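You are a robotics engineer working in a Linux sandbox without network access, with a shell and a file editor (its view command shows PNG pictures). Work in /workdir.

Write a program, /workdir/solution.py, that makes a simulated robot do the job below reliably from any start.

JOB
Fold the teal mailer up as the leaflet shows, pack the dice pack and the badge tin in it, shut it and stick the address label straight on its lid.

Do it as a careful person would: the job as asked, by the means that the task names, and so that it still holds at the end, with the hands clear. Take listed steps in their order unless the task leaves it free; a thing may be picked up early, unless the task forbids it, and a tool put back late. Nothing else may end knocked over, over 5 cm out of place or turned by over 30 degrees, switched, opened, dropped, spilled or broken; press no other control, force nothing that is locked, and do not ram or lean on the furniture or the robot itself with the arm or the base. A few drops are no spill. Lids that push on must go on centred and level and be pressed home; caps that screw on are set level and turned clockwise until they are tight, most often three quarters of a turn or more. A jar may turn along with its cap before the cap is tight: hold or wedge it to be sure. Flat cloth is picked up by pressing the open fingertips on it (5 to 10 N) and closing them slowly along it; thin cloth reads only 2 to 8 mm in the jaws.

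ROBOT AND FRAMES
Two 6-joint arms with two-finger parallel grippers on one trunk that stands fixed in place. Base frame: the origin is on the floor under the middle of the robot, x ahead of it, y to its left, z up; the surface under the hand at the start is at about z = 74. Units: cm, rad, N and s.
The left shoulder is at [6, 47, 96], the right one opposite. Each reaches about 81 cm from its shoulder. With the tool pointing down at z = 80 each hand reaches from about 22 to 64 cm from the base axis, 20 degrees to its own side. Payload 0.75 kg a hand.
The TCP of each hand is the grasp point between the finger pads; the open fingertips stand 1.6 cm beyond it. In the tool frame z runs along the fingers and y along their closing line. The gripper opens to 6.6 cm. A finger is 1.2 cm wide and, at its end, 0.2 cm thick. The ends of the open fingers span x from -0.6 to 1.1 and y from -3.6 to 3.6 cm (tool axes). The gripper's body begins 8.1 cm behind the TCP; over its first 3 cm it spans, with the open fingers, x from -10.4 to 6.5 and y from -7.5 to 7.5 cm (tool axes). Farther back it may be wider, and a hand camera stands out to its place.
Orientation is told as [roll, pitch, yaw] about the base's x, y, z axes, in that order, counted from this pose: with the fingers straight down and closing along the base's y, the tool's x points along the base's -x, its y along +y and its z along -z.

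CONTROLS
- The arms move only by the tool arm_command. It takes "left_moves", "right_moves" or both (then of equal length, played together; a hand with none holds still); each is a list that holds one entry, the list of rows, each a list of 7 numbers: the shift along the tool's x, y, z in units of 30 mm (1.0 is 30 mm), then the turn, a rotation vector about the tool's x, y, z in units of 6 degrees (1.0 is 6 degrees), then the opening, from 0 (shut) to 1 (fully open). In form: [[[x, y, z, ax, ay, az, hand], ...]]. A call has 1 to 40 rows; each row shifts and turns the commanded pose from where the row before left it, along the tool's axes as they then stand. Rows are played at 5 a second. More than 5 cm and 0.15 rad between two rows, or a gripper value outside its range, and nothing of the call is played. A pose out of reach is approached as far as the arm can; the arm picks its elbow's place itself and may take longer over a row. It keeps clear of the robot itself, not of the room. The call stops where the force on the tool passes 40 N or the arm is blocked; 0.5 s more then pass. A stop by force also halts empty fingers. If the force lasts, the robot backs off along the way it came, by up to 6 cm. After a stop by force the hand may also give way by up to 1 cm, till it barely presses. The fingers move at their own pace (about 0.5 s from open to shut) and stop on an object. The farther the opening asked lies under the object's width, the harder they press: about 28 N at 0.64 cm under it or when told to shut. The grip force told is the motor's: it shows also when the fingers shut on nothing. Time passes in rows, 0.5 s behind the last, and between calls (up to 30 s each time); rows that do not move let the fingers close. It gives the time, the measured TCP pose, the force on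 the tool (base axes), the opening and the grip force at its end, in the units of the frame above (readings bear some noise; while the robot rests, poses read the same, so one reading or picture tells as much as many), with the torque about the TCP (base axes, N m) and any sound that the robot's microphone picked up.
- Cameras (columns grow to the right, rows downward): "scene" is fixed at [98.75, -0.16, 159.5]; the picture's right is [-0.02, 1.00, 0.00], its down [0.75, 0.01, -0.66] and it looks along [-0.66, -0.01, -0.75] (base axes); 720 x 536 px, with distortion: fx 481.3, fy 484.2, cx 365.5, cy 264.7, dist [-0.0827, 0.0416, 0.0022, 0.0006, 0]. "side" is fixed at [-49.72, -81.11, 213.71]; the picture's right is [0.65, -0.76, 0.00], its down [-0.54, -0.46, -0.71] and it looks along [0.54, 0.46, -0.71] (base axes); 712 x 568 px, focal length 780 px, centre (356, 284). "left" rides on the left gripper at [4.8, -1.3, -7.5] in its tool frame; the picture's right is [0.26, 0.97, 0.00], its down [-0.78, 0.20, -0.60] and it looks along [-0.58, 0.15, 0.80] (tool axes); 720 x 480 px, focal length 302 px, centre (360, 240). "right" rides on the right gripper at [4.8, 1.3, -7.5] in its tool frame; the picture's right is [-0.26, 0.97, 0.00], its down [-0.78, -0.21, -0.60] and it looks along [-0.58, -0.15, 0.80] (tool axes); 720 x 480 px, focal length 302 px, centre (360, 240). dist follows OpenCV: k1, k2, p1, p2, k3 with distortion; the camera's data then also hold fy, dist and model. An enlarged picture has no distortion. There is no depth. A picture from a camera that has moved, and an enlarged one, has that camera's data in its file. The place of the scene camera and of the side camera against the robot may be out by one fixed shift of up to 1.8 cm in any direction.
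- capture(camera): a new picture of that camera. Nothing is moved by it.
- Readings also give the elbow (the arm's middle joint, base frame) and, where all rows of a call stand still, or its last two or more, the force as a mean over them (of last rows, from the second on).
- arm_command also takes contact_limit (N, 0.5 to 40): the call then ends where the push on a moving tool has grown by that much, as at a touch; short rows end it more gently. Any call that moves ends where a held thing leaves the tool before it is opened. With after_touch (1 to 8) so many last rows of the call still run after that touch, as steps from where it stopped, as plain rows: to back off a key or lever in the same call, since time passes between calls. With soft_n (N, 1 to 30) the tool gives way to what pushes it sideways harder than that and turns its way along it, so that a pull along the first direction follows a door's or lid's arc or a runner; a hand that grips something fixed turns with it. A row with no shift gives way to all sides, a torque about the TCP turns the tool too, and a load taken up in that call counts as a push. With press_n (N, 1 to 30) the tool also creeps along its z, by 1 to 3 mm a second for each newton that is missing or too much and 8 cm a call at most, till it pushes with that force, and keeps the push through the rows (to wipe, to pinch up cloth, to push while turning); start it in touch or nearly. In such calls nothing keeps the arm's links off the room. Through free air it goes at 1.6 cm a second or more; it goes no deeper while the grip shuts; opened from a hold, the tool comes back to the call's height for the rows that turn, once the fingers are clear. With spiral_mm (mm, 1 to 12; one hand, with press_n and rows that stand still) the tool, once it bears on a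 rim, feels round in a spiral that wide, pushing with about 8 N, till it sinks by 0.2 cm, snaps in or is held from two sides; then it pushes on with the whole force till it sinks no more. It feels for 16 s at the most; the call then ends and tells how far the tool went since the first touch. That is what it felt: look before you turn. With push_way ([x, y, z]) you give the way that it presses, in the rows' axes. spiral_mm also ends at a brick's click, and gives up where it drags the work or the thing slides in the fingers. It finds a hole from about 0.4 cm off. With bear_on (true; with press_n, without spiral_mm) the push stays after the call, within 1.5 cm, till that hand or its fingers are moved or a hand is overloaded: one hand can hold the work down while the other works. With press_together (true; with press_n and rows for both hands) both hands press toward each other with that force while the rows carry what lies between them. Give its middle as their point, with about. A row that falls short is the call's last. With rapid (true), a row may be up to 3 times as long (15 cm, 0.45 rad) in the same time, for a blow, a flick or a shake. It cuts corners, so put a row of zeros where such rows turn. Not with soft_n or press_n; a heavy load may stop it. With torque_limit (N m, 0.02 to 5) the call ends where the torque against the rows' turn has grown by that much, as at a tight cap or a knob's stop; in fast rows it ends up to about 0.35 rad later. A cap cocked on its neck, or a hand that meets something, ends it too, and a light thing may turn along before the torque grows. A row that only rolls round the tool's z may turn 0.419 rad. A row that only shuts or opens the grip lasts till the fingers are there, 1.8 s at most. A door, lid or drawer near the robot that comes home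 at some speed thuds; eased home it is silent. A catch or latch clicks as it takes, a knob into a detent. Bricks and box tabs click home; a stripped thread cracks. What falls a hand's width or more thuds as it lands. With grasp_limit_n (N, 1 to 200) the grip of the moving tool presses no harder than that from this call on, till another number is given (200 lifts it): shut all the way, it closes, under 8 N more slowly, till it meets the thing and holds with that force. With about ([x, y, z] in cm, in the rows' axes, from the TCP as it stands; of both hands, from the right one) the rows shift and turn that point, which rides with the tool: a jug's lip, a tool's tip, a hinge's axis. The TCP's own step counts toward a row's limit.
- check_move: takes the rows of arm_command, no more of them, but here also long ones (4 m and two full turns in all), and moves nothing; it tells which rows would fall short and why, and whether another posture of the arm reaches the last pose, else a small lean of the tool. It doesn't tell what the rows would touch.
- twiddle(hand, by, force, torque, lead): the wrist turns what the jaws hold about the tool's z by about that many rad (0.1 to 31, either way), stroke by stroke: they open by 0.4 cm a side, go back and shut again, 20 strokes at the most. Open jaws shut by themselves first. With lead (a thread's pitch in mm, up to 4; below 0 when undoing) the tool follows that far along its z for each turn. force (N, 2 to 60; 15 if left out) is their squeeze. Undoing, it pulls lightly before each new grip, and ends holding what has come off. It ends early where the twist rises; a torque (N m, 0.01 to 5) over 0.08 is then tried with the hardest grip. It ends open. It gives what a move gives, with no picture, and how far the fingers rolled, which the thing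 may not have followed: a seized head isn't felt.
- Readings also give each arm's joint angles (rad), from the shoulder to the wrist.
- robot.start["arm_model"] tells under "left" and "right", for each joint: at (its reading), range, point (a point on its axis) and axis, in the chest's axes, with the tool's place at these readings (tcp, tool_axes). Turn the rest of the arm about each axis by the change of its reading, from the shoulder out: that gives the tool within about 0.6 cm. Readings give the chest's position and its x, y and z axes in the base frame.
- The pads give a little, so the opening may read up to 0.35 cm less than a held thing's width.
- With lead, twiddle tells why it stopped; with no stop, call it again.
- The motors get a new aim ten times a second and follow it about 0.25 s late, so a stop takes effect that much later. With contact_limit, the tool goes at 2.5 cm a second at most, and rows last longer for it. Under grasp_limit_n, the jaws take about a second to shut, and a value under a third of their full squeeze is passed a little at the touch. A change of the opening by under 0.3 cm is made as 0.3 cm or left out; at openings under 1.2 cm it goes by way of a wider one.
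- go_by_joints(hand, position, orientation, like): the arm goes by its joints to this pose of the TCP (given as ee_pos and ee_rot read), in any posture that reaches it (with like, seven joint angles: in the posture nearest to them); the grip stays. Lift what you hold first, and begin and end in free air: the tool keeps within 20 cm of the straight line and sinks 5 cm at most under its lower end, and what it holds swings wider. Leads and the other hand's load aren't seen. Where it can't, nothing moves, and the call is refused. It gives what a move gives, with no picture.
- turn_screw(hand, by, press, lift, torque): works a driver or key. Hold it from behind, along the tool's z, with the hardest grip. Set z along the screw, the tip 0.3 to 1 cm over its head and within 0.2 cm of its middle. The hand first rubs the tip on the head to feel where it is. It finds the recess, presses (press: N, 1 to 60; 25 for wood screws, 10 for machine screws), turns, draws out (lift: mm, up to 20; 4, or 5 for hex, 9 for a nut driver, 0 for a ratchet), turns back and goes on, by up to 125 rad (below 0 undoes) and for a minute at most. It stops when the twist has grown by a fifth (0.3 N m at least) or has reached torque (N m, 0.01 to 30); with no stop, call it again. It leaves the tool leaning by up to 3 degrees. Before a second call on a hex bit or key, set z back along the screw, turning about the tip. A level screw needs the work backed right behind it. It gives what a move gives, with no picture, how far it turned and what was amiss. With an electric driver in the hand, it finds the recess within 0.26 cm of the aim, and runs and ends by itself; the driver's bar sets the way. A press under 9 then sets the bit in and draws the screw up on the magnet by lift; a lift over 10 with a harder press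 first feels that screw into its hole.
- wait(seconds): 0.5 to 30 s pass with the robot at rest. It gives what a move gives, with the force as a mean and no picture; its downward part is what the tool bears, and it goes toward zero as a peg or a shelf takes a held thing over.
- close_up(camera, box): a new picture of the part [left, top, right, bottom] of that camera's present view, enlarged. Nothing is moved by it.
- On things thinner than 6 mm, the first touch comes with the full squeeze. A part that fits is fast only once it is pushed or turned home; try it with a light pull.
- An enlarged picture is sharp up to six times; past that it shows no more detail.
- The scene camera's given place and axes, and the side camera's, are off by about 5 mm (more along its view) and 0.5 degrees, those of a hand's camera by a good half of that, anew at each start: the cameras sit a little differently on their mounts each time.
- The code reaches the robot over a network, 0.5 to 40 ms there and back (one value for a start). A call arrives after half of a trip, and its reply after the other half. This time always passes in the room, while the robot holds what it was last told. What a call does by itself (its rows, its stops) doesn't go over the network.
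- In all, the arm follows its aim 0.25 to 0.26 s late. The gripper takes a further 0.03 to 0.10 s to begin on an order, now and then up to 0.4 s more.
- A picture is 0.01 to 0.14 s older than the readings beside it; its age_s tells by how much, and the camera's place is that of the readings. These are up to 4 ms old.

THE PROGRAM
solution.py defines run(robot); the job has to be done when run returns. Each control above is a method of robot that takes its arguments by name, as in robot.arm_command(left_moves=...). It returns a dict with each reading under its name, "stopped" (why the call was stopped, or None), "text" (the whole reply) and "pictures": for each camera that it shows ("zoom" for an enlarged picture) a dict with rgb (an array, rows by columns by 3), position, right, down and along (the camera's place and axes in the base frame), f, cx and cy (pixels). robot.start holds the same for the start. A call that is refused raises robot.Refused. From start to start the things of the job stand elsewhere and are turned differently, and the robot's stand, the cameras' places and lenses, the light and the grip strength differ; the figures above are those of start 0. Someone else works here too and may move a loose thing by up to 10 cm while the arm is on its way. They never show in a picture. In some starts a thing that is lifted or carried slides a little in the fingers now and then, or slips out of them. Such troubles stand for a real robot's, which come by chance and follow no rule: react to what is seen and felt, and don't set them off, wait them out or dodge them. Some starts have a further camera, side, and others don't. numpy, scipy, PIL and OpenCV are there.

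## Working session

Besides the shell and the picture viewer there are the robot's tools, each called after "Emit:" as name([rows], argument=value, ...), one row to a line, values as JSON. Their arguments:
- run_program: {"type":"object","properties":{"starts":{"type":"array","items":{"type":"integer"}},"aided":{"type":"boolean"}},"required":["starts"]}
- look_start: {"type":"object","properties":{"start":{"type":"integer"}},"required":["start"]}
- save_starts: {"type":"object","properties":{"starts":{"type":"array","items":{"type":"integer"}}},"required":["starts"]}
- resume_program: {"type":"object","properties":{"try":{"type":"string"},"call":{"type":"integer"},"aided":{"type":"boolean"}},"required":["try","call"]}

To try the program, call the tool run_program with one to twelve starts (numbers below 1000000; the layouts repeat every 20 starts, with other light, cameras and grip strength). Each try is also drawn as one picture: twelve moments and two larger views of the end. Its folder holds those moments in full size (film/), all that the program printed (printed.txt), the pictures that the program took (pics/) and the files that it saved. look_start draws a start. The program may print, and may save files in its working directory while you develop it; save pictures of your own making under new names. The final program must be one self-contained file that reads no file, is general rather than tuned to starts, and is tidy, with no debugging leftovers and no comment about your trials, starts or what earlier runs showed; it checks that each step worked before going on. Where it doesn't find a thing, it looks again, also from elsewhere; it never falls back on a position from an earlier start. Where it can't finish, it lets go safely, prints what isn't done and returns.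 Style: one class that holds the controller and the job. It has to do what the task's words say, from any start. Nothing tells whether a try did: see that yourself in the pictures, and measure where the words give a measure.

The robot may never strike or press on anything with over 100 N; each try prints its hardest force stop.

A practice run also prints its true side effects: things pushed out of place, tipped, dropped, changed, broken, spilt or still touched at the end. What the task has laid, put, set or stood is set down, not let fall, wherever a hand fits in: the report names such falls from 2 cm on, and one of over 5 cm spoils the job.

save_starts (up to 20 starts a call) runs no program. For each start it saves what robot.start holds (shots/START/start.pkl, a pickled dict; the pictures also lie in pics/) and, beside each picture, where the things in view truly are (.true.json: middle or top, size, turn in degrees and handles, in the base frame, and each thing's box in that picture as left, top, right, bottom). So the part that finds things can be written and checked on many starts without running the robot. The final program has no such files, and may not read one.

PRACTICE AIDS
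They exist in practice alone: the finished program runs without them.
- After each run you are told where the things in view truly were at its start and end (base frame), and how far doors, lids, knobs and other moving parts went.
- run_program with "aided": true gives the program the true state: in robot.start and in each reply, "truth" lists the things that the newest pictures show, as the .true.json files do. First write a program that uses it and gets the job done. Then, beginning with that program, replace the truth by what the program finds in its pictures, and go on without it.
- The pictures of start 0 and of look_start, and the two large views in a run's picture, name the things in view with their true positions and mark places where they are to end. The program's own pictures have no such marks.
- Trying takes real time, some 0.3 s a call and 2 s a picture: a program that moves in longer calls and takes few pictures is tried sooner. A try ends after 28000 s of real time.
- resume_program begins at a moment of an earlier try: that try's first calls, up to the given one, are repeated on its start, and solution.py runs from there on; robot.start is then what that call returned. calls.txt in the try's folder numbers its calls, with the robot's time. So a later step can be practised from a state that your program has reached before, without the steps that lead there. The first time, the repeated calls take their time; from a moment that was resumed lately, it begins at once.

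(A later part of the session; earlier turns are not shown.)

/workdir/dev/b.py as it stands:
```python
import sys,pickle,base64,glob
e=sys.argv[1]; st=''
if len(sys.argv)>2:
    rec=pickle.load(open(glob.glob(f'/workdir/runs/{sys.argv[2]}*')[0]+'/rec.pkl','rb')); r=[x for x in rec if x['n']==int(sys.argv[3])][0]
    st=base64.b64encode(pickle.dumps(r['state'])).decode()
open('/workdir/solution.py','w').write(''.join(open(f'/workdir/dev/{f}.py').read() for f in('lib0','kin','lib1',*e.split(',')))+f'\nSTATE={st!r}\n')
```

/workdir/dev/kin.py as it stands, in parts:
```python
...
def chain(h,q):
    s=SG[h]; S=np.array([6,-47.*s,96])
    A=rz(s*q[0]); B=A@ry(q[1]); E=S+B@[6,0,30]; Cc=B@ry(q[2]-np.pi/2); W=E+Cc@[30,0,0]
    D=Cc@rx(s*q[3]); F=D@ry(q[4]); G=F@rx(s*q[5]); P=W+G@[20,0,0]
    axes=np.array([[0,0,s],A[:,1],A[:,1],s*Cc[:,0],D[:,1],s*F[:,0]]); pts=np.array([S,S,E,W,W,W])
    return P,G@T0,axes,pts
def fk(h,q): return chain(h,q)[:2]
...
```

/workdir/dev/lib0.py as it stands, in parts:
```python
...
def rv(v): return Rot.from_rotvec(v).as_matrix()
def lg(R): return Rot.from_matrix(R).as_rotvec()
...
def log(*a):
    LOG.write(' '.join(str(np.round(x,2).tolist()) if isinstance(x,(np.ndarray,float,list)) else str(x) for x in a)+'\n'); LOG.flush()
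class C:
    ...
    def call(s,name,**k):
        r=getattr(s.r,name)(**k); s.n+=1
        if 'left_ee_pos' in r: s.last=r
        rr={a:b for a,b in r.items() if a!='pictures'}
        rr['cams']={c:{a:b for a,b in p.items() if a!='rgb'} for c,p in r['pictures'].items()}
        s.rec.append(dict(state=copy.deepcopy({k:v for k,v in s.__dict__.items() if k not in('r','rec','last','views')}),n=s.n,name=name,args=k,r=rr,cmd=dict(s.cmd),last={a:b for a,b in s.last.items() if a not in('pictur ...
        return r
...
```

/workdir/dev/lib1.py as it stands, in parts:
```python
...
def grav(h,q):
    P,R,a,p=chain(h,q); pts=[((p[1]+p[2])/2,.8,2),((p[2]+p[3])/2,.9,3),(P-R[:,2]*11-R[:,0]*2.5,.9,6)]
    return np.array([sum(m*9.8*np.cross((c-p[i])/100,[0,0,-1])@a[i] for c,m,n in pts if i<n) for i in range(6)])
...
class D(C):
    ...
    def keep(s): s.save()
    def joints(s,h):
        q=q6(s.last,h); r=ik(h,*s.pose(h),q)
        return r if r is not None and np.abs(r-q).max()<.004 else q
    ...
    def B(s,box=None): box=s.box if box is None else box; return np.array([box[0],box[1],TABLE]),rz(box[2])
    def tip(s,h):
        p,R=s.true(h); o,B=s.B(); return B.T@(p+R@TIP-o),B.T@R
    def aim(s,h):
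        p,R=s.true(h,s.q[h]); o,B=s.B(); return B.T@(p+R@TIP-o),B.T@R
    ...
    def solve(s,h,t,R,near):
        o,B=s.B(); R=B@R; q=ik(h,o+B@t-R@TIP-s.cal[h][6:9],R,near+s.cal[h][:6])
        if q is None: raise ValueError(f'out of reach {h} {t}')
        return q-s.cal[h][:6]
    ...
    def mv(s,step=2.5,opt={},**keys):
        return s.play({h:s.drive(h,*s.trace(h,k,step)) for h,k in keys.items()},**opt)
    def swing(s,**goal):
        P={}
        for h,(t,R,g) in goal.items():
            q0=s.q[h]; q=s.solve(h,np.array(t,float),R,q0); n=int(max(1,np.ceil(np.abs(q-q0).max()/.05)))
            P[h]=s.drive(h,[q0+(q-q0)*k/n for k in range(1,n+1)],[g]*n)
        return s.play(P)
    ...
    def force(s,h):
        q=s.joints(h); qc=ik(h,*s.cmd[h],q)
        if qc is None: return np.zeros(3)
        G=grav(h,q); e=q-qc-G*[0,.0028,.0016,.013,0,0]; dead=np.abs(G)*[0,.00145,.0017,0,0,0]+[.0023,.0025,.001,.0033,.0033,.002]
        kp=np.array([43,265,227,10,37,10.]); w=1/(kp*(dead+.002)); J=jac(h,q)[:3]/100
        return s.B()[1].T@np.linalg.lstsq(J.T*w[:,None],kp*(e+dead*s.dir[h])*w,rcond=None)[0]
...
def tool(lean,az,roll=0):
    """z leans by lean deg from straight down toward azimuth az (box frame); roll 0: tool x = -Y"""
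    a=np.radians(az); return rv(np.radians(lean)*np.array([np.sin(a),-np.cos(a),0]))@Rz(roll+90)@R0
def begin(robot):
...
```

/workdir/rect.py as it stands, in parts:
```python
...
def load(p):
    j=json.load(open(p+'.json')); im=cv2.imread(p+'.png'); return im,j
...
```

```bash
cd /workdir; cat dev/e5.py; ls runs v; ls shots/0 shots/0/pics start0/pics; cat shots/0/pics/000_scene.true.json | head -150
```

```text
def run(robot):
    c=D(robot); h='left'; c.jump(h,[36,22,88],R0); qa=ik(h,*c.cmd[h])
    def show(tag):
        qc=ik(h,*c.cmd[h]); J=jac(h,qc); p,R=c.pose(h)
        log(tag,np.round((c.joints(h)-qc)*1000),p-c.cmd[h][0],c.last[h+'_ft_force'],c.last[h+'_torque'])
    for s in([1,-1,-1,-1,1,1],[0,1,1,0,-1,0],[0,1,1,0,1,0]):
      d=np.array(s)*.04; log(s)
      for n in(2,2,6,6,16):
        for a,b in((qa,qa+d),(qa+d,qa)):
            c.play({h:[(*fk(h,a+(b-a)*j/n),0.) for j in range(1,n+1)]}); show(n)
        c.go(h,n=5); show('   z')
    c.save()
runs:
002_start1
003_start1
004_start14
004_start16
005_start0
006_start14
007_start12
007_start14
008_start14
009_start14
010_start14
011_start14

v:
a.png
m0.png
m1.png
m2.png
m3.png
m4.png
shots/0:
pics
start.pkl

shots/0/pics:
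000_left.json
000_left.png
000_left.true.json
000_right.json
000_right.png
000_right.true.json
000_scene.json
000_scene.png
000_scene.true.json
000_side.json
000_side.png
000_side.true.json

start0/pics:
000_left.json
000_left.png
000_right.json
000_right.png
000_scene.json
000_scene.png
000_side.json
000_side.png
{"time_s": 0.0, "things": [{"name": "teal mailer", "centre": [31.5, -7.6, 74.1], "size": [18.6, 10.8, 0.3], "yaw": -61.0, "tilt": 0, "foot_top_z": [74.0, 74.3], "box": [285, 265, 378, 329]}, {"name": "dice pack", "centre": [35.1, 44.7, 74.9], "size": [5.4, 3.7, 1.8], "yaw": 44.0, "tilt": 0, "foot_top_z": [74.0, 75.8], "box": [549, 295, 580, 322]}, {"name": "teal mailer inside", "top": [31.9, -7.4, 74.3], "size": [14.2, 8.1], "yaw": -61.0}, {"name": "badge tin", "centre": [57.7, 34.7, 74.8], "size": [4.7, 4.7, 1.7], "yaw": 121.0, "tilt": 0, "foot_top_z": [74.0, 75.7], "box": [530, 389, 557, 416]}, {"name": "address label", "centre": [46.2, -41.4, 81.5], "size": [8.0, 7.0, 0.0], "yaw": -125.0, "tilt": 0, "foot_top_z": [81.5, 81.6], "box": [130, 307, 183, 351]}, {"name": "teal mailer left back ear", "centre": [33.2, 6.3, 74.1], "handles": [[32.0, 7.7, 74.1]], "moves": "turns", "axis": [0.87, 0.48, 0.0], "pivot": [34.5, 4.3, 74.1], "now": 0.0, "shut_open": [90.0, 0.0], "box": [378, 290, 406, 315]}, {"name": "teal mailer left lid wing", "centre": [41.0, 9.5, 74.1], "handles": [[41.0, 11.8, 74.1]], "moves": "turns", "axis": [0.87, 0.48, 0.0], "pivot": [41.9, 7.5, 74.1], "now": 0.0, "shut_open": [90.0, 0.0], "box": [389, 316, 426, 351]}, {"name": "teal mailer left inner wall", "centre": [22.4, 8.8, 74.1], "handles": [[21.4, 10.7, 74.1]], "moves": "turns", "axis": [0.87, 0.48, 0.0], "pivot": [23.8, 6.3, 74.1], "now": 0.0, "shut_open": [90.0, 0.0], "box": [381, 248, 423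, 284]}, {"name": "teal mailer left wall top", "centre": [24.0, 6.0, 74.1], "moves": "turns", "axis": [0.87, 0.48, 0.0], "pivot": [24.1, 5.7, 74.1], "now": 0.0, "shut_open": [90.0, 0.0], "box": [379, 256, 403, 286]}, {"name": "teal mailer back wall", "centre": [38.8, -3.6, 74.1], "moves": "turns", "axis": [0.48, -0.87, 0.0], "pivot": [36.2, -5.0, 74.1], "now": -0.0, "shut_open": [90.0, 0.0], "box": [304, 296, 390, 350]}, {"name": "teal mailer right outer wall", "centre": [37.5, -18.4, 74.1], "moves": "turns", "axis": [-0.87, -0.48, 0.0], "pivot": [36.0, -15.8, 74.1], "now": -0.0, "shut_open": [90.0, 0.0], "box": [259, 294, 303, 341]}, {"name": "teal mailer left outer wall", "centre": [25.6, 3.1, 74.1], "moves": "turns", "axis": [0.87, 0.48, 0.0], "pivot": [27.0, 0.5, 74.1], "now": -0.0, "shut_open": [90.0, 0.0], "box": [357, 255, 401, 297]}, {"name": "teal mailer front wall", "centre": [24.2, -11.7, 74.1], "moves": "turns", "axis": [-0.48, 0.87, 0.0], "pivot": [26.8, -10.2, 74.1], "now": 0.0, "shut_open": [90.0, 0.0], "box": [276, 249, 355, 293]}, {"name": "teal mailer right back ear", "centre": [44.2, -13.6, 74.1], "handles": [[44.7, -15.4, 74.1]], "moves": "turns", "axis": [-0.87, -0.48, 0.0], "pivot": [43.2, -11.4, 74.1], "now": 0.0, "shut_open": [90.0, 0.0], "box": [285, 329, 315, 353]}, {"name": "teal mailer right front ear", "centre": [29.8, -21.6, 74.1], "handles": [[31.1, -23.0, 74.1]], "moves": "turns", "axis": [-0.87, -0.48, 0.0], "pivot": [28.5, -19.6, 74.1], "now": -0.0, "shut_open": [90.0, 0.0], "box": [259, 276, 285, 300]}, {"name": "teal mailer right wall top", "centre": [39.1, -21.3, 74.1], "moves": "turns", "axis": [-0.87, -0.48, 0.0], "pivot": [38.9, -21.0, 74.1], "now": 0.0, "shut_open": [90.0, 0.0], "box": [258, 304, 277, 340]}]}
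```

View /workdir/start0/pics/000_scene.png

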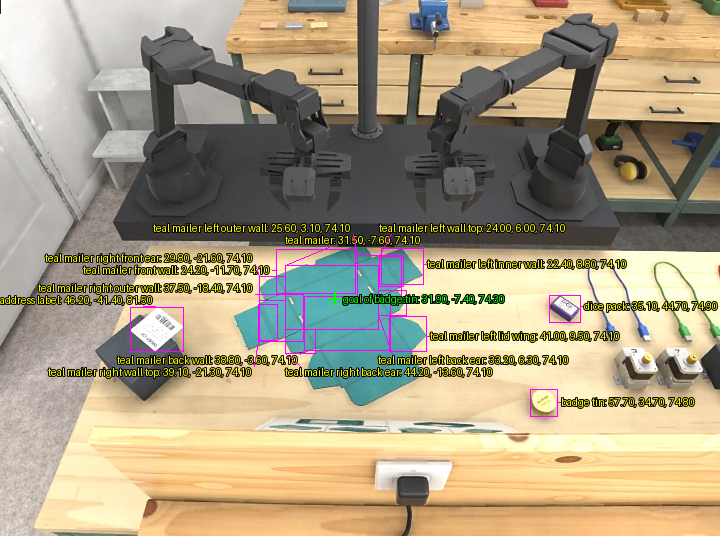

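```bash
cd /workdir; cat > dev/lib2.py <<'EOF'
KP=np.array([43,265,227,10,37,10.])
def K(t=None,R=None,g=None,n=1,F=None,side=None): return dict(t=t,R=R,g=g,n=n,F=F,side=side)
def spot(g,side): return TIP+[0,side*(g*3.3+.1),0]
class E(D):
    def setup(s):
        if not hasattr(s,'F'): s.F={h:np.zeros(3) for h in H}; s.side={h:0 for h in H}
    def drive(s,h,qs,gs,Fs=None,ats=None):
        out=[]
        for i,(q,g) in enumerate(zip(qs,gs)):
            s.dir[h]=np.clip(s.dir[h]+(q-s.q[h])/.002,-1,1); s.q[h]=q; G=grav(h,q); tau=np.zeros(6)
            if Fs is not None:
                P,R,a,p=chain(h,q+s.cal[h][:6]); tau=np.cross(a,(P+R@ats[i]-p)/100)@(s.B()[1]@Fs[i])
            sag=G*[0,.0028,.0016,.013,0,0]; dead=np.abs(G)*[0,.00145,.0017,0,0,0]+[.0023,.0025,.001,.0033,.0033,.002]
            out.append((*fk(h,q-sag+dead*s.dir[h]+tau/KP),g))
        return out
    def pt(s,h): t,R=s.tip(h); return t+R@(spot(s.last[h+'_width']/6.6,s.side[h])-TIP)
    def want(s,h): t,R=s.aim(h); return t+R@(spot(s.g[h],s.side[h])-TIP)
    def trace(s,h,keys,step=2.5):
        c0,R0_=s.aim(h); g0=s.g[h]; q=s.q[h]; F0=s.F[h]; qs=[];gs=[];Fs=[];ats=[]
        for k in keys:
            if k['side'] is not None: s.side[h]=k['side']
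            sd=s.side[h]; t0=c0+R0_@(spot(g0,sd)-TIP)
            t=t0 if k['t'] is None else np.array(k['t'],float); R=R0_ if k['R'] is None else k['R']; g=g0 if k['g'] is None else k['g']; F=F0 if k['F'] is None else np.array(k['F'],float)*np.ones(3)
            w=lg(R0_.T@R); n=int(max(1,np.ceil(np.linalg.norm(t-t0)/step),np.ceil(np.linalg.norm(w)/.1),np.ceil(np.linalg.norm((F-F0)*[1,1,.4])/2.5),k['n']))
            for j in range(1,n+1):
                u=j/n; Ru=R0_@rv(w*u); gu=g0+(g-g0)*u; c0=t0+(t-t0)*u-Ru@(spot(gu,sd)-TIP)
                q=s.solve(h,c0,Ru,q); qs.append(q); gs.append(gu); Fs.append(F0+(F-F0)*u); ats.append(spot(gu,sd))
            R0_,g0,F0=R,g,F
        s.F[h]=F0
        return qs,gs,Fs,ats
    def sw(s,**goal):
        g2={}
        for h,k in goal.items():
            if k['side'] is not None: s.side[h]=k['side']
            g=s.g[h] if k['g'] is None else k['g']; g2[h]=(np.array(k['t'],float)-k['R']@(spot(g,s.side[h])-TIP),k['R'],g); s.F[h]=np.zeros(3)
        return s.swing(**g2)
    def sb(s,h,tag=''):
        t=s.pt(h); log(s.n,tag,h[0],'tip',t,'err',t-s.want(h),'F',np.round(-s.force(h),1),'w',s.last[h+'_width'])
    def tr(s,tag='',cams=('scene',),sync=False):
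        T={}
        for cam in cams:
            for t in s.call('capture',camera=cam).get('truth',[]): T[t['name']]=t
        m=T.get('teal mailer',{})
        log(s.n,'TRUTH',tag,'t',s.last['clock'],m.get('centre'),m.get('yaw'),m.get('tilt'),' '.join(f"{''.join(w[0] for w in k[12:].split())}={t['now']}" for k,t in T.items() if abs(t.get('now',0))>.5))
        if m:
            b=np.array([*m['centre'][:2],np.radians(m['yaw'])])
            if not hasattr(s,'gauge'): s.gauge=s.box-b; log('gauge',s.gauge)
            if sync: s.box=b+s.gauge
        return T
def start(robot):
    c=begin(robot); c.__class__=E; c.setup(); return c
def low(R): return -np.sign(R[2,1])
EOF
cat > dev/e6.py <<'EOF'
def run(robot):
    c=start(robot)
    try:
        c.tr('start')
        RR=tool(10,180); RL=tool(25,0); Y=8.0
        c.sw(left=K((-15,Y,9),RL,1,side=low(RL)),right=K((-1,7.8,6),RR,0))
        c.mv(right=[K((-1,7.8,1.2)),K((-1,7.8,.3),n=3),K(F=(0,0,-18))]); c.sb('right'); c.tr('held')
        c.mv(left=[K((-14.7,Y,1)),K((-14.7,Y,.05),n=3,F=(0,0,-3)),K((-13.95,Y,.05),n=2),K(F=(6,0,-2))]); c.sb('left'); c.tr('pushed')
        def arc(a,r=4.95,N=6): a=np.radians(a); return K((-9-r*np.cos(a),Y,.1+r*np.sin(a)),F=(N*np.cos(a),0,-N*np.sin(a)))
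        c.mv(left=[arc(a) for a in(6,14,22,30,38,46)]); c.sb('left'); c.tr('lifted'); c.call('wait',seconds=3); c.tr('3s'); c.sb('left')
        c.mv(left=[K(F=0),K((-15.5,Y,3)),K((-15.5,Y,.3))]); c.tr('released')
        RL=tool(45,0)
        c.mv(left=[K((-15,Y,.4),RL),K((-12,Y,.4))]); c.sb('left'); c.tr('under')
        c.sb('right')
    finally: c.keep()
EOF
python3 dev/b.py lib2,e6 010 20; sed 's/,//g' runs/011*/log.txt | cut -c1-200 | head -30
```

```text
24  r tip [4.35 3.19 0.28] err [-0.65 0.19 1.78] F [4.7 -1.7 8.4] w 0.0
25  l tip [-12.1 7.74 2.21] err [-0.0 -0.06 0.12] F [-0.3 -0.5 0.8] w 6.58
27 TRUTH pushed t 62.8 [33.2 2.3 74.1] -104.0 0 {}
[-14.29 9.5 0.11] [-6.92 -1.12 6.09]
29 TRUTH lift t 63.6 [33.2 2.3 74.1] -104.0 0 {'left back ear': 0.6}
[-14.29 9.52 0.44] [-6.95 -1.19 5.7]
31 TRUTH lift t 64.4 [33.2 2.3 74.1] -104.0 0 {'left back ear': 4.2}
[-14.21 9.7 0.79] [-6.8 -0.84 5.64]
33 TRUTH lift t 65.2 [33.3 2.3 74.1] -105.0 0 {'left back ear': 9.0}
[-14.12 9.74 1.2] [-6.6 -0.65 5.2]
35 TRUTH lift t 66.0 [33.3 2.3 74.1] -105.0 0 {'left back ear': 13.4}
[-14.04 9.61 1.52] [-6.43 -0.63 4.82]
37 TRUTH lift t 66.9 [33.3 2.3 74.1] -105.0 0 {'left back ear': 17.0}
[-13.88 9.62 2.0] [-6.58 -1.09 5.47]
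39 TRUTH lift t 67.7 [33.3 2.3 74.1] -105.0 0 {'left back ear': 20.9}
[-13.53 9.6 2.7] [-6.05 -0.93 5.22]
41 TRUTH lift t 68.5 [33.3 2.3 74.1] -105.0 0 {'left back ear': 29.8}
[-13.06 9.56 3.37] [-4.98 -0.24 4.22]
43 TRUTH lift t 69.3 [33.3 2.3 74.1] -105.0 0 {'left back ear': 39.2}
45 TRUTH released t 70.9 [33.3 2.3 74.1] -105.0 0 {'left back ear': 14.2}
46  l tip [-19.84 -0.06 2.42] err [-0.05 -0.06 0.34] F [-0.8 -1.1 2.0] w 6.54
48 TRUTH pushed t 75.1 [33.3 2.4 74.1] -105.0 0 {'left back ear': 14.1}
[-20.04 -0.36 0.4] [1.14 0.2 -0.92]
50 TRUTH lift t 75.9 [33.3 2.4 74.1] -105.0 0 {'left back ear': 14.1}
[-20.06 -0.28 0.63] [1.36 0.77 -1.95]
52 TRUTH lift t 76.7 [33.3 2.4 74.1] -105.0 0 {'left back ear': 14.1}
[-20.07 -0.13 0.95] [1.44 1.2 -2.47]
54 TRUTH lift t 77.5 [33.3 2.4 74.1] -105.0 0 {'left back ear': 14.1}
[-20.06 -0.05 1.28] [1.51 1.62 -2.69]
56 TRUTH lift t 78.3 [33.3 2.4 74.1] -105.0 0 {'left back ear': 14.1}
```

Emit:
resume_program(try="runs/010_start14", call=20, aided=true)

```text
start 14: the program ran to its end; ended at 72 s after 16 calls; force stops 0; side effects: mailer back is still touched; mailer left back ear is still touched; picture: runs/012_start14/film.png
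truly, at the start (base frame, cm): teal mailer middle [32.6, 1.7, 74.1], turned -103.0 degrees; dice pack middle [39.8, 39.2, 74.9], turned -36.0 degrees; teal mailer inside top [33.0, 1.7, 74.3], turned -103.0 degrees; badge tin middle [49.3, 39.2, 74.8], turned -11.0 degrees; address label middle [34.6, -36.4, 81.5], turned -88.0 degrees; teal mailer right back ear middle [38.1, -11.1, 74.1], turned to 0.0 degrees (shut 90.0, open 0.0); teal mailer right outer wall middle [29.9, -10.3, 74.1], turned to -0.0 degrees (shut 90.0, open 0.0); teal mailer right wall top middle [29.2, -13.5, 74.1], turned to 0.0 degrees (shut 90.0, open 0.0); teal mailer right inner wall middle [28.5, -16.6, 74.1], turned to 0.0 degrees (shut 90.0, open 0.0); teal mailer back wall middle [40.7, -0.1, 74.1], turned to -0.0 degrees (shut 90.0, open 0.0); teal mailer right front ear middle [22.1, -7.6, 74.1], turned to -0.0 degrees (shut 90.0, open 0.0); teal mailer right lid wing middle [46.5, -12.0, 74.1], turned to 0.0 degrees (shut 90.0, open 0.0); teal mailer left inner wall middle [36.6, 20.1, 74.1], turned to 0.0 degrees (shut 90.0, open 0.0); teal mailer left wall top middle [35.9, 17.0, 74.1], turned to 0.0 degrees (shut 90.0, open 0.0); teal mailer lid middle [48.7, -1.8, 74.1], turned to -0.0 degrees (shut 90.0, open 0.0); teal mailer front wall middle [24.4, 3.5, 74.1], turned to 0.0 degrees (shut 90.0, open 0.0)
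truly, at the end (base frame, cm): teal mailer middle [32.5, 1.5, 74.2], turned -103.0 degrees; dice pack middle [39.8, 39.2, 74.9], turned -36.0 degrees; teal mailer inside top [32.9, 1.4, 74.3], turned -103.0 degrees; badge tin middle [49.3, 39.2, 74.8], turned -11.0 degrees; address label middle [34.6, -36.4, 81.5], turned -88.0 degrees; teal mailer back wall middle [40.7, -0.4, 74.1], turned to 0.1 degrees (shut 90.0, open 0.0); teal mailer left back ear middle [43.0, 10.6, 74.9], turned to 19.4 degrees (shut 90.0, open 0.0); teal mailer lid middle [48.7, -2.2, 74.2], turned to 0.1 degrees (shut 90.0, open 0.0); teal mailer left outer wall middle [35.2, 13.5, 74.2], turned to 0.0 degrees (shut 90.0, open 0.0); teal mailer left lid wing middle [51.0, 7.9, 74.2], turned to 0.1 degrees (shut 90.0, open 0.0); teal mailer left wall top middle [36.0, 16.7, 74.2], turned to -0.0 degrees (shut 90.0, open 0.0); teal mailer left inner wall middle [36.7, 19.8, 74.2], turned to -0.0 degrees (shut 90.0, open 0.0); teal mailer right back ear middle [38.1, -11.4, 74.2], turned to 0.1 degrees (shut 90.0, open 0.0); teal mailer right lid wing middle [46.5, -12.3, 74.2], turned to 0.0 degrees (shut 90.0, open 0.0); teal mailer right outer wall middle [29.8, -10.5, 74.2], turned to 0.5 degrees (shut 90.0, open 0.0); teal mailer front wall middle [24.4, 3.3, 74.2], turned to -0.0 degrees (shut 90.0, open 0.0)
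truly, parts that move: teal mailer right back ear turns from 90 (shut) to 0 (open) degrees: 0 at the start, 0 to 0.1 on the way, 0.1 at the end; teal mailer right outer wall turns from 90 (shut) to 0 (open) degrees: -0 at the start, -0 to 0.5 on the way, 0.5 at the end; teal mailer right wall top turns from 90 (shut) to 0 (open) degrees: 0 at the start, 0 to 0 on the way, 0 at the end; teal mailer right inner wall turns from 90 (shut) to 0 (open) degrees: 0 at the start, 0 to 0 on the way, 0 at the end; teal mailer back wall turns from 90 (shut) to 0 (open) degrees: -0 at the start, -0 to 0.1 on the way, 0.1 at the end; teal mailer right front ear turns from 90 (shut) to 0 (open) degrees: -0 at the start, -0 to -0 on the way, -0 at the end; teal mailer right lid wing turns from 90 (shut) to 0 (open) degrees: 0 at the start, 0 to 0 on the way, 0 at the end; teal mailer left inner wall turns from 90 (shut) to 0 (open) degrees: 0 at the start, 0 to 0 on the way, -0 at the end
```

```bash
cd /workdir; dev/l
```

```text
/workdir/runs/012_start14
21 TRUTH start t 39.2 [32.6 1.7 74.1] -103.0 0 
gauge [-0.52 -0.03 0.01]
25  r tip [-0.93 7.78 0.29] err [0.07 -0.02 -0.01] F [2.0 -0.7 -4.6] w 0.0
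26 TRUTH held t 59.9 [32.6 1.7 74.2] -103.0 0 
27  l tip [-13.62 7.82 0.01] err [0.33 -0.18 -0.04] F [6.1 -0.1 -5.0] w 6.61
28 TRUTH pushed t 63.0 [32.5 1.5 74.2] -103.0 0 
29  l tip [-12.24 7.87 3.8] err [0.2 -0.13 0.14] F [4.3 -0.3 -5.6] w 6.47
30 TRUTH lifted t 64.8 [32.5 1.5 74.2] -103.0 0 lbe=17.0
32 TRUTH 3s t 68.4 [32.5 1.5 74.2] -103.0 0 lbe=17.0
32  l tip [-12.24 7.89 3.84] err [0.2 -0.11 0.18] F [4.9 0.6 -6.0] w 6.47
34 TRUTH released t 70.2 [32.5 1.5 74.2] -103.0 0 lbe=17.0
35  l tip [-11.97 7.92 0.33] err [0.03 -0.08 -0.07] F [-1.2 -1.7 1.6] w 6.61
36 TRUTH under t 72.0 [32.5 1.5 74.2] -103.0 0 lbe=19.3
36  r tip [-0.68 7.81 0.3] err [0.32 0.01 0] F [2.0 -0.8 -3.3] w 0.0
```

```bash
cd /workdir; python3 - <<'EOF'
import pickle,numpy as np
rec=pickle.load(open('runs/012_start14/rec.pkl','rb'))
for r in rec:
    if r['name']!='capture':
        print(r['n'],r['name'],r['r']['clock'],[ (r['r'][h+'_ft_force'],r['r'][h+'_ee_pos'],np.round(r['cmd'][h][0],2).tolist()) for h in('left','right')])
print(rec[4]['r']['text'])
EOF
ls runs/012_start14 runs/012_start14/pics runs/012_start14/film; dev/m 012 3 480 crop=250,170,560,380 0
```

```text
22 arm_command 47.9 [([12.9, -7.8, -3.1], [44.02, 12.48, 86.79], [44.2, 12.09, 88.56]), ([-7.1, -6.6, 2.2], [39.82, -6.52, 85.58], [40.04, -6.09, 86.26])]
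23 arm_command 56.4 [([8.4, -6.6, -4.2], [43.97, 12.49, 86.9], [44.2, 12.09, 88.56]), ([-5.3, -6.7, 2.4], [40.34, -0.27, 82.48], [40.56, 0.14, 83.31])]
24 arm_command 57.8 [([8.1, -5.1, -4.3], [43.96, 12.49, 86.92], [44.2, 12.09, 88.56]), ([-11.8, -14.5, 1.9], [40.36, 0.39, 82.28], [40.53, 0.8, 83.06])]
25 arm_command 59.9 [([8.4, -4.7, -3.1], [43.95, 12.49, 86.95], [44.2, 12.09, 88.56]), ([9.1, 12.1, 20.7], [40.22, 0.21, 76.23], [39.45, -1.28, 73.77])]
27 arm_command 63.0 [([-8.4, 19.8, 7.1], [43.86, 11.28, 77.61], [42.04, 7.84, 78.89]), ([8.2, 9.8, 23.7], [40.2, -0.0, 76.23], [39.45, -1.28, 73.77])]
29 arm_command 64.8 [([-5.2, 12.4, -5.8], [43.46, 9.88, 81.41], [42.26, 7.25, 83.58]), ([5.9, 6.4, 23.4], [40.19, -0.02, 76.24], [39.45, -1.28, 73.77])]
31 wait 68.4 [([-3.0, 10.7, -5.6], [43.46, 9.86, 81.45], [42.26, 7.25, 83.58]), ([4.5, 5.2, 23.5], [40.19, -0.03, 76.24], [39.45, -1.28, 73.77])]
33 arm_command 70.2 [([-3.5, 2.7, 5.0], [44.1, 13.26, 77.69], [44.48, 12.96, 78.27]), ([4.1, 5.6, 22.6], [40.19, -0.03, 76.24], [39.45, -1.28, 73.77])]
35 arm_command 72.0 [([-9.2, 5.9, 3.5], [44.23, 11.0, 78.59], [44.82, 10.6, 79.47]), ([4.2, 7.5, 22.6], [40.19, -0.03, 76.24], [39.45, -1.28, 73.77])]
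clock: 59.9
left_ee_pos: [43.95, 12.49, 86.95]
left_ee_rot: [-0.508, -0.003, -0.152]
left_ft_force: [8.4, -4.7, -3.1]
left_torque: [0.01, 0.06, -0.02]
left_width: 6.61
left_finger_force: 0.1
left_joint angles: [0.564, 0.531, 0.0, 1.545, 0.585, 0.934, 0.087]
left_elbow: [23.21, 36.1, 118.9]
right_ee_pos: [40.22, 0.21, 76.23]
right_ee_rot: [0.19, 0.063, -0.316]
right_ft_force: [9.1, 12.1, 20.7]
right_torque: [-0.06, 0.24, -0.03]
right_width: 0.0
right_finger_force: 25.5
right_joint angles: [0.902, 0.955, 0.0, 1.051, -2.991, -0.983, -1.993]
right_elbow: [23.3, -25.09, 108.5]
right joints allow a turn about the tool's z of: [5.061, -1.047]
chest position: [-0.01, 0.03, 96.01]
chest axes: [[1.0, 0.0, 0.0003], [0.0, 1.0, -0.0001], [-0.0003, 0.0001, 1.0]]
runs/012_start14:
calls.txt
film
film.png
log.txt
pics
printed.txt
rec.pkl
solution.py

runs/012_start14/film:
00_34s.png
01_39s.png
02_48s.png
03_56s.png
04_60s.png
05_63s.png
06_63s.png
07_65s.png
08_68s.png
09_70s.png
10_72s.png
11_72s.png

runs/012_start14/pics:
028_scene.json
028_scene.png
035_scene.json
035_scene.png
037_scene.json
037_scene.png
039_scene.json
039_scene.png
041_scene.json
041_scene.png
043_scene.json
043_scene.png
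045_scene.json
045_scene.png
```

View /workdir/runs/012_start14/film.png

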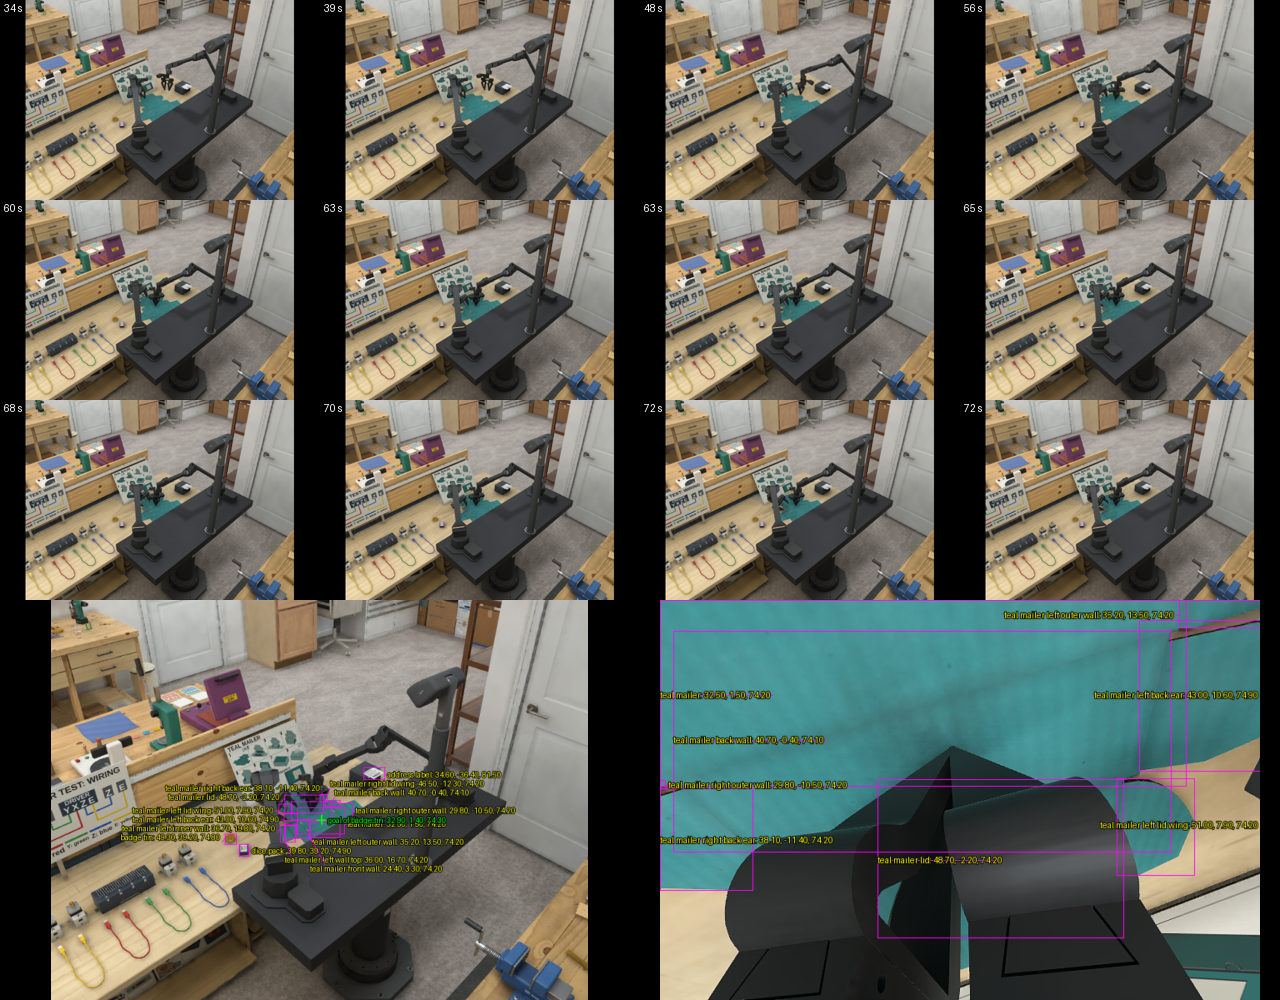

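```bash
cd /workdir; cat >> dev/lib2.py <<'EOF'
def qe(c,h): return np.round((c.joints(h)-c.q[h])*1000)
EOF
cat > dev/e6.py <<'EOF'
def run(robot):
    c=start(robot)
    try:
        RR=tool(30,180); Y=8.0
        c.mv(right=[K(F=0),K((-1,7.8,2)),K((7,7.8,2),RR),K((7,7.8,.3),n=3),K(F=(0,0,-15))]); c.sb('right'); c.tr('held',sync=True)
        RL=tool(45,0)
        for x,z in((-11.5,1),(-11,2),(-10.3,3),(-9.6,3.5),(-9,3.5),(-8.3,3.5),(-7.5,3.2)):
            c.mv(left=[K((x,Y,z),RL,n=2)]); c.sb('left'); log(qe(c,'left')); c.tr('')
        c.mv(left=[K((-11,Y,4),n=2)]); c.sb('left'); log(qe(c,'left'));c.tr('released')
        c.mv(left=[K((-8.3,Y,3.5),n=2)]); c.sb('left'); log(qe(c,'left'));c.tr('')
        c.mv(left=[K((-6.5,Y,2.5),n=2)]); c.sb('left'); log(qe(c,'left'));c.tr('')
        c.mv(left=[K((-6,Y,1.5),n=2)]); c.sb('left'); log(qe(c,'left'));c.tr('')
        c.mv(left=[K((-8,Y,5)),K((-11,Y,6))]); c.sb('left'); log(qe(c,'left'));c.tr('released',('left','scene'))
        c.call('wait',seconds=30); c.tr('30s')
    finally: c.keep()
EOF
python3 dev/b.py lib2,e6 012 36; tail -3 runs/012*/calls.txt | cut -c1-150
```

```text
34 70.2 s capture
35 72.0 s arm_command
36 72.1 s capture
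```

Emit:
resume_program(try="runs/012_start14", call=36, aided=true)

```text
start 14: the program ran to its end; ended at 119 s after 29 calls; force stops 0; side effects: mailer back is still touched; picture: runs/013_start14/film.png
truly, at the start (base frame, cm): teal mailer middle [32.6, 1.7, 74.1], turned -103.0 degrees; dice pack middle [39.8, 39.2, 74.9], turned -36.0 degrees; teal mailer inside top [33.0, 1.7, 74.3], turned -103.0 degrees; badge tin middle [49.3, 39.2, 74.8], turned -11.0 degrees; address label middle [34.6, -36.4, 81.5], turned -88.0 degrees; teal mailer right back ear middle [38.1, -11.1, 74.1], turned to 0.0 degrees (shut 90.0, open 0.0); teal mailer right outer wall middle [29.9, -10.3, 74.1], turned to -0.0 degrees (shut 90.0, open 0.0); teal mailer right wall top middle [29.2, -13.5, 74.1], turned to 0.0 degrees (shut 90.0, open 0.0); teal mailer right inner wall middle [28.5, -16.6, 74.1], turned to 0.0 degrees (shut 90.0, open 0.0); teal mailer back wall middle [40.7, -0.1, 74.1], turned to -0.0 degrees (shut 90.0, open 0.0); teal mailer right front ear middle [22.1, -7.6, 74.1], turned to -0.0 degrees (shut 90.0, open 0.0); teal mailer right lid wing middle [46.5, -12.0, 74.1], turned to 0.0 degrees (shut 90.0, open 0.0); teal mailer left inner wall middle [36.6, 20.1, 74.1], turned to 0.0 degrees (shut 90.0, open 0.0); teal mailer left wall top middle [35.9, 17.0, 74.1], turned to 0.0 degrees (shut 90.0, open 0.0); teal mailer lid middle [48.7, -1.8, 74.1], turned to -0.0 degrees (shut 90.0, open 0.0); teal mailer front wall middle [24.4, 3.5, 74.1], turned to 0.0 degrees (shut 90.0, open 0.0)
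truly, at the end (base frame, cm): teal mailer middle [32.5, 1.4, 74.2], turned -103.0 degrees; dice pack middle [39.8, 39.2, 74.9], turned -36.0 degrees; teal mailer inside top [32.9, 1.3, 74.3], turned -103.0 degrees; badge tin middle [49.3, 39.2, 74.8], turned -11.0 degrees; address label middle [34.6, -36.4, 81.5], turned -88.0 degrees; teal mailer right back ear middle [38.0, -11.5, 74.2], turned to 0.1 degrees (shut 90.0, open 0.0); teal mailer left back ear middle [42.6, 8.9, 76.5], turned to 77.1 degrees (shut 90.0, open 0.0); teal mailer back wall middle [40.6, -0.4, 74.1], turned to 0.0 degrees (shut 90.0, open 0.0); teal mailer right lid wing middle [46.4, -12.4, 74.2], turned to 0.1 degrees (shut 90.0, open 0.0); teal mailer right outer wall middle [29.8, -10.6, 74.2], turned to 0.4 degrees (shut 90.0, open 0.0); teal mailer lid middle [48.6, -2.2, 74.2], turned to 0.0 degrees (shut 90.0, open 0.0); teal mailer right wall top middle [29.1, -13.8, 74.2], turned to -0.0 degrees (shut 90.0, open 0.0); teal mailer left lid wing middle [50.9, 7.9, 74.2], turned to 0.1 degrees (shut 90.0, open 0.0); teal mailer left outer wall middle [35.2, 13.4, 74.2], turned to 0.0 degrees (shut 90.0, open 0.0); teal mailer left wall top middle [35.9, 16.6, 74.2], turned to -0.0 degrees (shut 90.0, open 0.0); teal mailer right inner wall middle [28.4, -17.0, 74.2], turned to -0.0 degrees (shut 90.0, open 0.0)
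truly, parts that move: teal mailer right back ear turns from 90 (shut) to 0 (open) degrees: 0 at the start, 0 to 0.1 on the way, 0.1 at the end; teal mailer right outer wall turns from 90 (shut) to 0 (open) degrees: -0 at the start, -0 to 0.5 on the way, 0.4 at the end; teal mailer right wall top turns from 90 (shut) to 0 (open) degrees: 0 at the start, 0 to 0 on the way, -0 at the end; teal mailer right inner wall turns from 90 (shut) to 0 (open) degrees: 0 at the start, 0 to 0 on the way, -0 at the end; teal mailer back wall turns from 90 (shut) to 0 (open) degrees: -0 at the start, -0 to 0.1 on the way, 0 at the end; teal mailer right front ear turns from 90 (shut) to 0 (open) degrees: -0 at the start, -0 to -0 on the way, -0 at the end; teal mailer right lid wing turns from 90 (shut) to 0 (open) degrees: 0 at the start, 0 to 0.1 on the way, 0.1 at the end; teal mailer left inner wall turns from 90 (shut) to 0 (open) degrees: 0 at the start, 0 to 0 on the way, -0 at the end
```

```bash
cd /workdir; dev/l
```

```text
/workdir/runs/013_start14
37  r tip [6.9 8.01 0.27] err [-0.1 0.21 -0.03] F [2.3 -1.1 -1.3] w 0.0
38 TRUTH held t 75.5 [32.5 1.4 74.2] -103.0 0 lbe=19.3
39  l tip [-11.89 8.08 1.0] err [-0.39 0.08 0.0] F [0.2 -0.7 0.4] w 6.61
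[-7.0 -4.0 7.0 0.0 -5.0 3.0]
40 TRUTH  t 76.5 [32.5 1.4 74.2] -103.0 0 lbe=27.9
41  l tip [-11.19 8.01 2.03] err [-0.19 0.01 0.03] F [-0.3 -0.9 0.4] w 6.61
[-3.0 -4.0 8.0 5.0 -5.0 -6.0]
42 TRUTH  t 77.6 [32.5 1.4 74.2] -103.0 0 lbe=44.4
43  l tip [-10.69 8.0 2.76] err [-0.39 0.0 -0.24] F [0.4 -0.3 0.4] w 6.61
[-6.0 1.0 5.0 -5.0 -3.0 -1.0]
44 TRUTH  t 78.6 [32.5 1.4 74.2] -103.0 0 lbe=58.8
45  l tip [-9.98 8.07 3.36] err [-0.38 0.07 -0.14] F [0.6 0.1 0.4] w 6.61
[-5.0 0.0 1.0 -10.0 -1.0 6.0]
46 TRUTH  t 79.6 [32.5 1.4 74.2] -103.0 0 lbe=74.3
47  l tip [-9.42 8.09 3.49] err [-0.42 0.09 -0.01] F [0.4 -0.4 0.4] w 6.61
[-7.0 -4.0 7.0 -4.0 -3.0 0.0]
48 TRUTH  t 80.6 [32.5 1.4 74.2] -103.0 0 lbe=83.6
49  l tip [-8.76 8.18 3.43] err [-0.46 0.18 -0.07] F [0.2 -0.8 0.3] w 6.61
[-8.0 -3.0 7.0 0.0 -5.0 -5.0]
50 TRUTH  t 81.7 [32.5 1.4 74.2] -103.0 0 lbe=94.8
51  l tip [-7.81 8.2 3.24] err [-0.31 0.2 0.04] F [-0.1 -0.7 1.0] w 6.61
[-5.0 -3.0 3.0 -5.0 -5.0 0.0]
52 TRUTH  t 82.7 [32.5 1.4 74.2] -103.0 0 lbe=110.2
53  l tip [-11.2 8.14 4.0] err [-0.2 0.14 0] F [0.8 0.5 -0.8] w 6.61
[-5.0 1.0 -3.0 -2.0 2.0 3.0]
54 TRUTH released t 83.7 [32.5 1.4 74.2] -103.0 0 lbe=61.5
55  l tip [-8.45 8.25 3.55] err [-0.15 0.25 0.05] F [0.2 -0.2 0.1] w 6.61
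[-4.0 1.0 -4.0 -2.0 -1.0 8.0]
56 TRUTH  t 84.7 [32.5 1.4 74.2] -103.0 0 lbe=99.6
57  l tip [-6.93 8.41 2.56] err [-0.43 0.41 0.06] F [0.3 -0.7 0.8] w 6.61
[-8.0 -2.0 -2.0 -7.0 -5.0 5.0]
58 TRUTH  t 85.7 [32.5 1.4 74.2] -103.0 0 lbe=130.6
59  l tip [-6.19 8.38 1.71] err [-0.19 0.38 0.21] F [0.2 -0.5 0.3] w 6.58
[-5.0 -3.0 -3.0 -2.0 -3.0 4.0]
60 TRUTH  t 86.8 [32.5 1.4 74.2] -103.0 0 lbe=152.8
61  l tip [-11.04 8.23 6.16] err [-0.04 0.23 0.16] F [0.5 0.6 -0.2] w 6.61
[-1.0 1.0 -9.0 -7.0 3.0 9.0]
63 TRUTH released t 88.2 [32.5 1.4 74.2] -103.0 0 lbe=77.2
65 TRUTH 30s t 118.8 [32.5 1.4 74.2] -103.0 0 lbe=77.1
```

```bash
cd /workdir
cat > dev/e6.py <<'EOF'
def run(robot):
    c=start(robot)
    try:
        Y=8.0; RL=tool(30,0)
        def rel(tag): c.mv(left=[K(F=0),K((-8,Y,5)),K((-11,Y,6))]); c.tr(tag,('left','scene'))
        def fold(): c.mv(left=[K((-11.5,Y,6),RL),K((-11.5,Y,3.5)),K((-8.3,Y,3.5)),K((-6.5,Y,2.5)),K((-6,Y,1.6))])
        fold(); c.tr('folded'); c.call('wait',seconds=25); c.tr('held25'); rel('released')
        for i in range(3): fold()  ; c.mv(left=[K((-8,Y,5)),K((-11,Y,6))])
        c.tr('repeated')
        fold(); c.mv(left=[K((-6,Y,.7),n=2),K(F=(0,0,-3))]); c.sb('left'); c.tr('flat',('left','scene')); rel('released')
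        fold(); c.mv(left=[K((-6,Y,.7),n=2),K((-8.2,Y,.7),n=2),K(F=(0,0,-15)),K(n=10)]); c.sb('left'); c.tr('pressed',('left','scene')); c.mv(left=[K(F=0),K((-6,Y,1.6))]); rel('released')
        c.mv(left=[K((-7,Y,7),tool(0,0)),K((-7,Y,3.5)),K((-11,Y,3)),K((-12,Y,1.5)),K((-12,Y,.5))]); c.tr('opened',('left','scene'))
        c.mv(left=[K((-15,Y,1)),K((-15,Y,7))]); c.tr('released',('left','scene'))
    finally: c.keep()
EOF
python3 dev/b.py lib2,e6 013 65
```

```text
(no output)
```

Emit:
resume_program(try="runs/013_start14", call=65, aided=true)

```text
start 14: the program ran to its end; ended at 176 s after 35 calls; force stops 0; side effects: mailer back is still touched; picture: runs/014_start14/film.png
truly, at the start (base frame, cm): teal mailer middle [32.6, 1.7, 74.1], turned -103.0 degrees; dice pack middle [39.8, 39.2, 74.9], turned -36.0 degrees; teal mailer inside top [33.0, 1.7, 74.3], turned -103.0 degrees; badge tin middle [49.3, 39.2, 74.8], turned -11.0 degrees; address label middle [34.6, -36.4, 81.5], turned -88.0 degrees; teal mailer right back ear middle [38.1, -11.1, 74.1], turned to 0.0 degrees (shut 90.0, open 0.0); teal mailer right outer wall middle [29.9, -10.3, 74.1], turned to -0.0 degrees (shut 90.0, open 0.0); teal mailer right wall top middle [29.2, -13.5, 74.1], turned to 0.0 degrees (shut 90.0, open 0.0); teal mailer right inner wall middle [28.5, -16.6, 74.1], turned to 0.0 degrees (shut 90.0, open 0.0); teal mailer back wall middle [40.7, -0.1, 74.1], turned to -0.0 degrees (shut 90.0, open 0.0); teal mailer right front ear middle [22.1, -7.6, 74.1], turned to -0.0 degrees (shut 90.0, open 0.0); teal mailer right lid wing middle [46.5, -12.0, 74.1], turned to 0.0 degrees (shut 90.0, open 0.0); teal mailer left inner wall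 middle [36.6, 20.1, 74.1], turned to 0.0 degrees (shut 90.0, open 0.0); teal mailer left wall top middle [35.9, 17.0, 74.1], turned to 0.0 degrees (shut 90.0, open 0.0); teal mailer lid middle [48.7, -1.8, 74.1], turned to -0.0 degrees (shut 90.0, open 0.0); teal mailer front wall middle [24.4, 3.5, 74.1], turned to 0.0 degrees (shut 90.0, open 0.0)
truly, at the end (base frame, cm): teal mailer middle [32.6, 1.4, 74.2], turned -104.0 degrees; dice pack middle [39.8, 39.2, 74.9], turned -36.0 degrees; teal mailer inside top [33.0, 1.3, 74.3], turned -104.0 degrees; badge tin middle [49.3, 39.2, 74.8], turned -11.0 degrees; address label middle [34.6, -36.4, 81.5], turned -88.0 degrees; teal mailer right back ear middle [38.0, -11.6, 74.2], turned to 0.2 degrees (shut 90.0, open 0.0); teal mailer left back ear middle [43.2, 10.1, 75.5], turned to 33.3 degrees (shut 90.0, open 0.0); teal mailer back wall middle [40.8, -0.6, 74.1], turned to 0.1 degrees (shut 90.0, open 0.0); teal mailer right lid wing middle [46.3, -12.6, 74.2], turned to 0.2 degrees (shut 90.0, open 0.0); teal mailer right outer wall middle [29.7, -10.6, 74.2], turned to 0.2 degrees (shut 90.0, open 0.0); teal mailer lid middle [48.7, -2.5, 74.2], turned to 0.0 degrees (shut 90.0, open 0.0); teal mailer right wall top middle [29.0, -13.8, 74.2], turned to -0.0 degrees (shut 90.0, open 0.0); teal mailer left outer wall middle [35.5, 13.3, 74.2], turned to 0.3 degrees (shut 90.0, open 0.0); teal mailer left lid wing middle [51.2, 7.6, 74.2], turned to 0.2 degrees (shut 90.0, open 0.0); teal mailer left wall top middle [36.3, 16.5, 74.2], turned to -0.1 degrees (shut 90.0, open 0.0); teal mailer left inner wall middle [37.0, 19.7, 74.2], turned to -0.0 degrees (shut 90.0, open 0.0)
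truly, parts that move: teal mailer right back ear turns from 90 (shut) to 0 (open) degrees: 0 at the start, 0 to 0.2 on the way, 0.2 at the end; teal mailer right outer wall turns from 90 (shut) to 0 (open) degrees: -0 at the start, -0 to 0.5 on the way, 0.2 at the end; teal mailer right wall top turns from 90 (shut) to 0 (open) degrees: 0 at the start, 0 to 0 on the way, -0 at the end; teal mailer right inner wall turns from 90 (shut) to 0 (open) degrees: 0 at the start, 0 to 0 on the way, -0 at the end; teal mailer back wall turns from 90 (shut) to 0 (open) degrees: -0 at the start, -0 to 0.1 on the way, 0.1 at the end; teal mailer right front ear turns from 90 (shut) to 0 (open) degrees: -0 at the start, -0 to -0 on the way, -0 at the end; teal mailer right lid wing turns from 90 (shut) to 0 (open) degrees: 0 at the start, 0 to 0.2 on the way, 0.2 at the end; teal mailer left inner wall turns from 90 (shut) to 0 (open) degrees: 0 at the start, 0 to 0 on the way, -0 at the end
```

```bash
cd /workdir; dev/l
```

```text
/workdir/runs/014_start14
67 TRUTH folded t 121.0 [32.5 1.4 74.2] -103.0 0 lbe=151.8
69 TRUTH held25 t 146.7 [32.5 1.4 74.2] -103.0 0 lbe=155.1
72 TRUTH released t 148.3 [32.5 1.4 74.2] -103.0 0 lbe=92.9
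79 TRUTH repeated t 157.7 [32.5 1.4 74.2] -103.0 0 lbe=92.9
81  l tip [-5.98 8.12 0.62] err [0.02 0.12 -0.08] F [-0.2 -0.1 -0.8] w 6.58
83 TRUTH flat t 160.7 [32.5 1.4 74.2] -103.0 0 lbe=172.0
86 TRUTH released t 162.4 [32.5 1.4 74.2] -103.0 0 lbe=97.0
88  l tip [-9.42 7.75 0.04] err [-1.22 -0.25 -0.66] F [-0.2 -0.3 -2.3] w 6.54
90 TRUTH pressed t 168.2 [32.5 1.3 74.2] -103.0 0 lbe=97.0
94 TRUTH released t 171.3 [32.6 1.4 74.2] -104.0 0 lbe=97.1
97 TRUTH opened t 174.4 [32.6 1.4 74.2] -104.0 0 lbe=3.9
100 TRUTH released t 176.0 [32.6 1.4 74.2] -104.0 0 lbe=33.3
```

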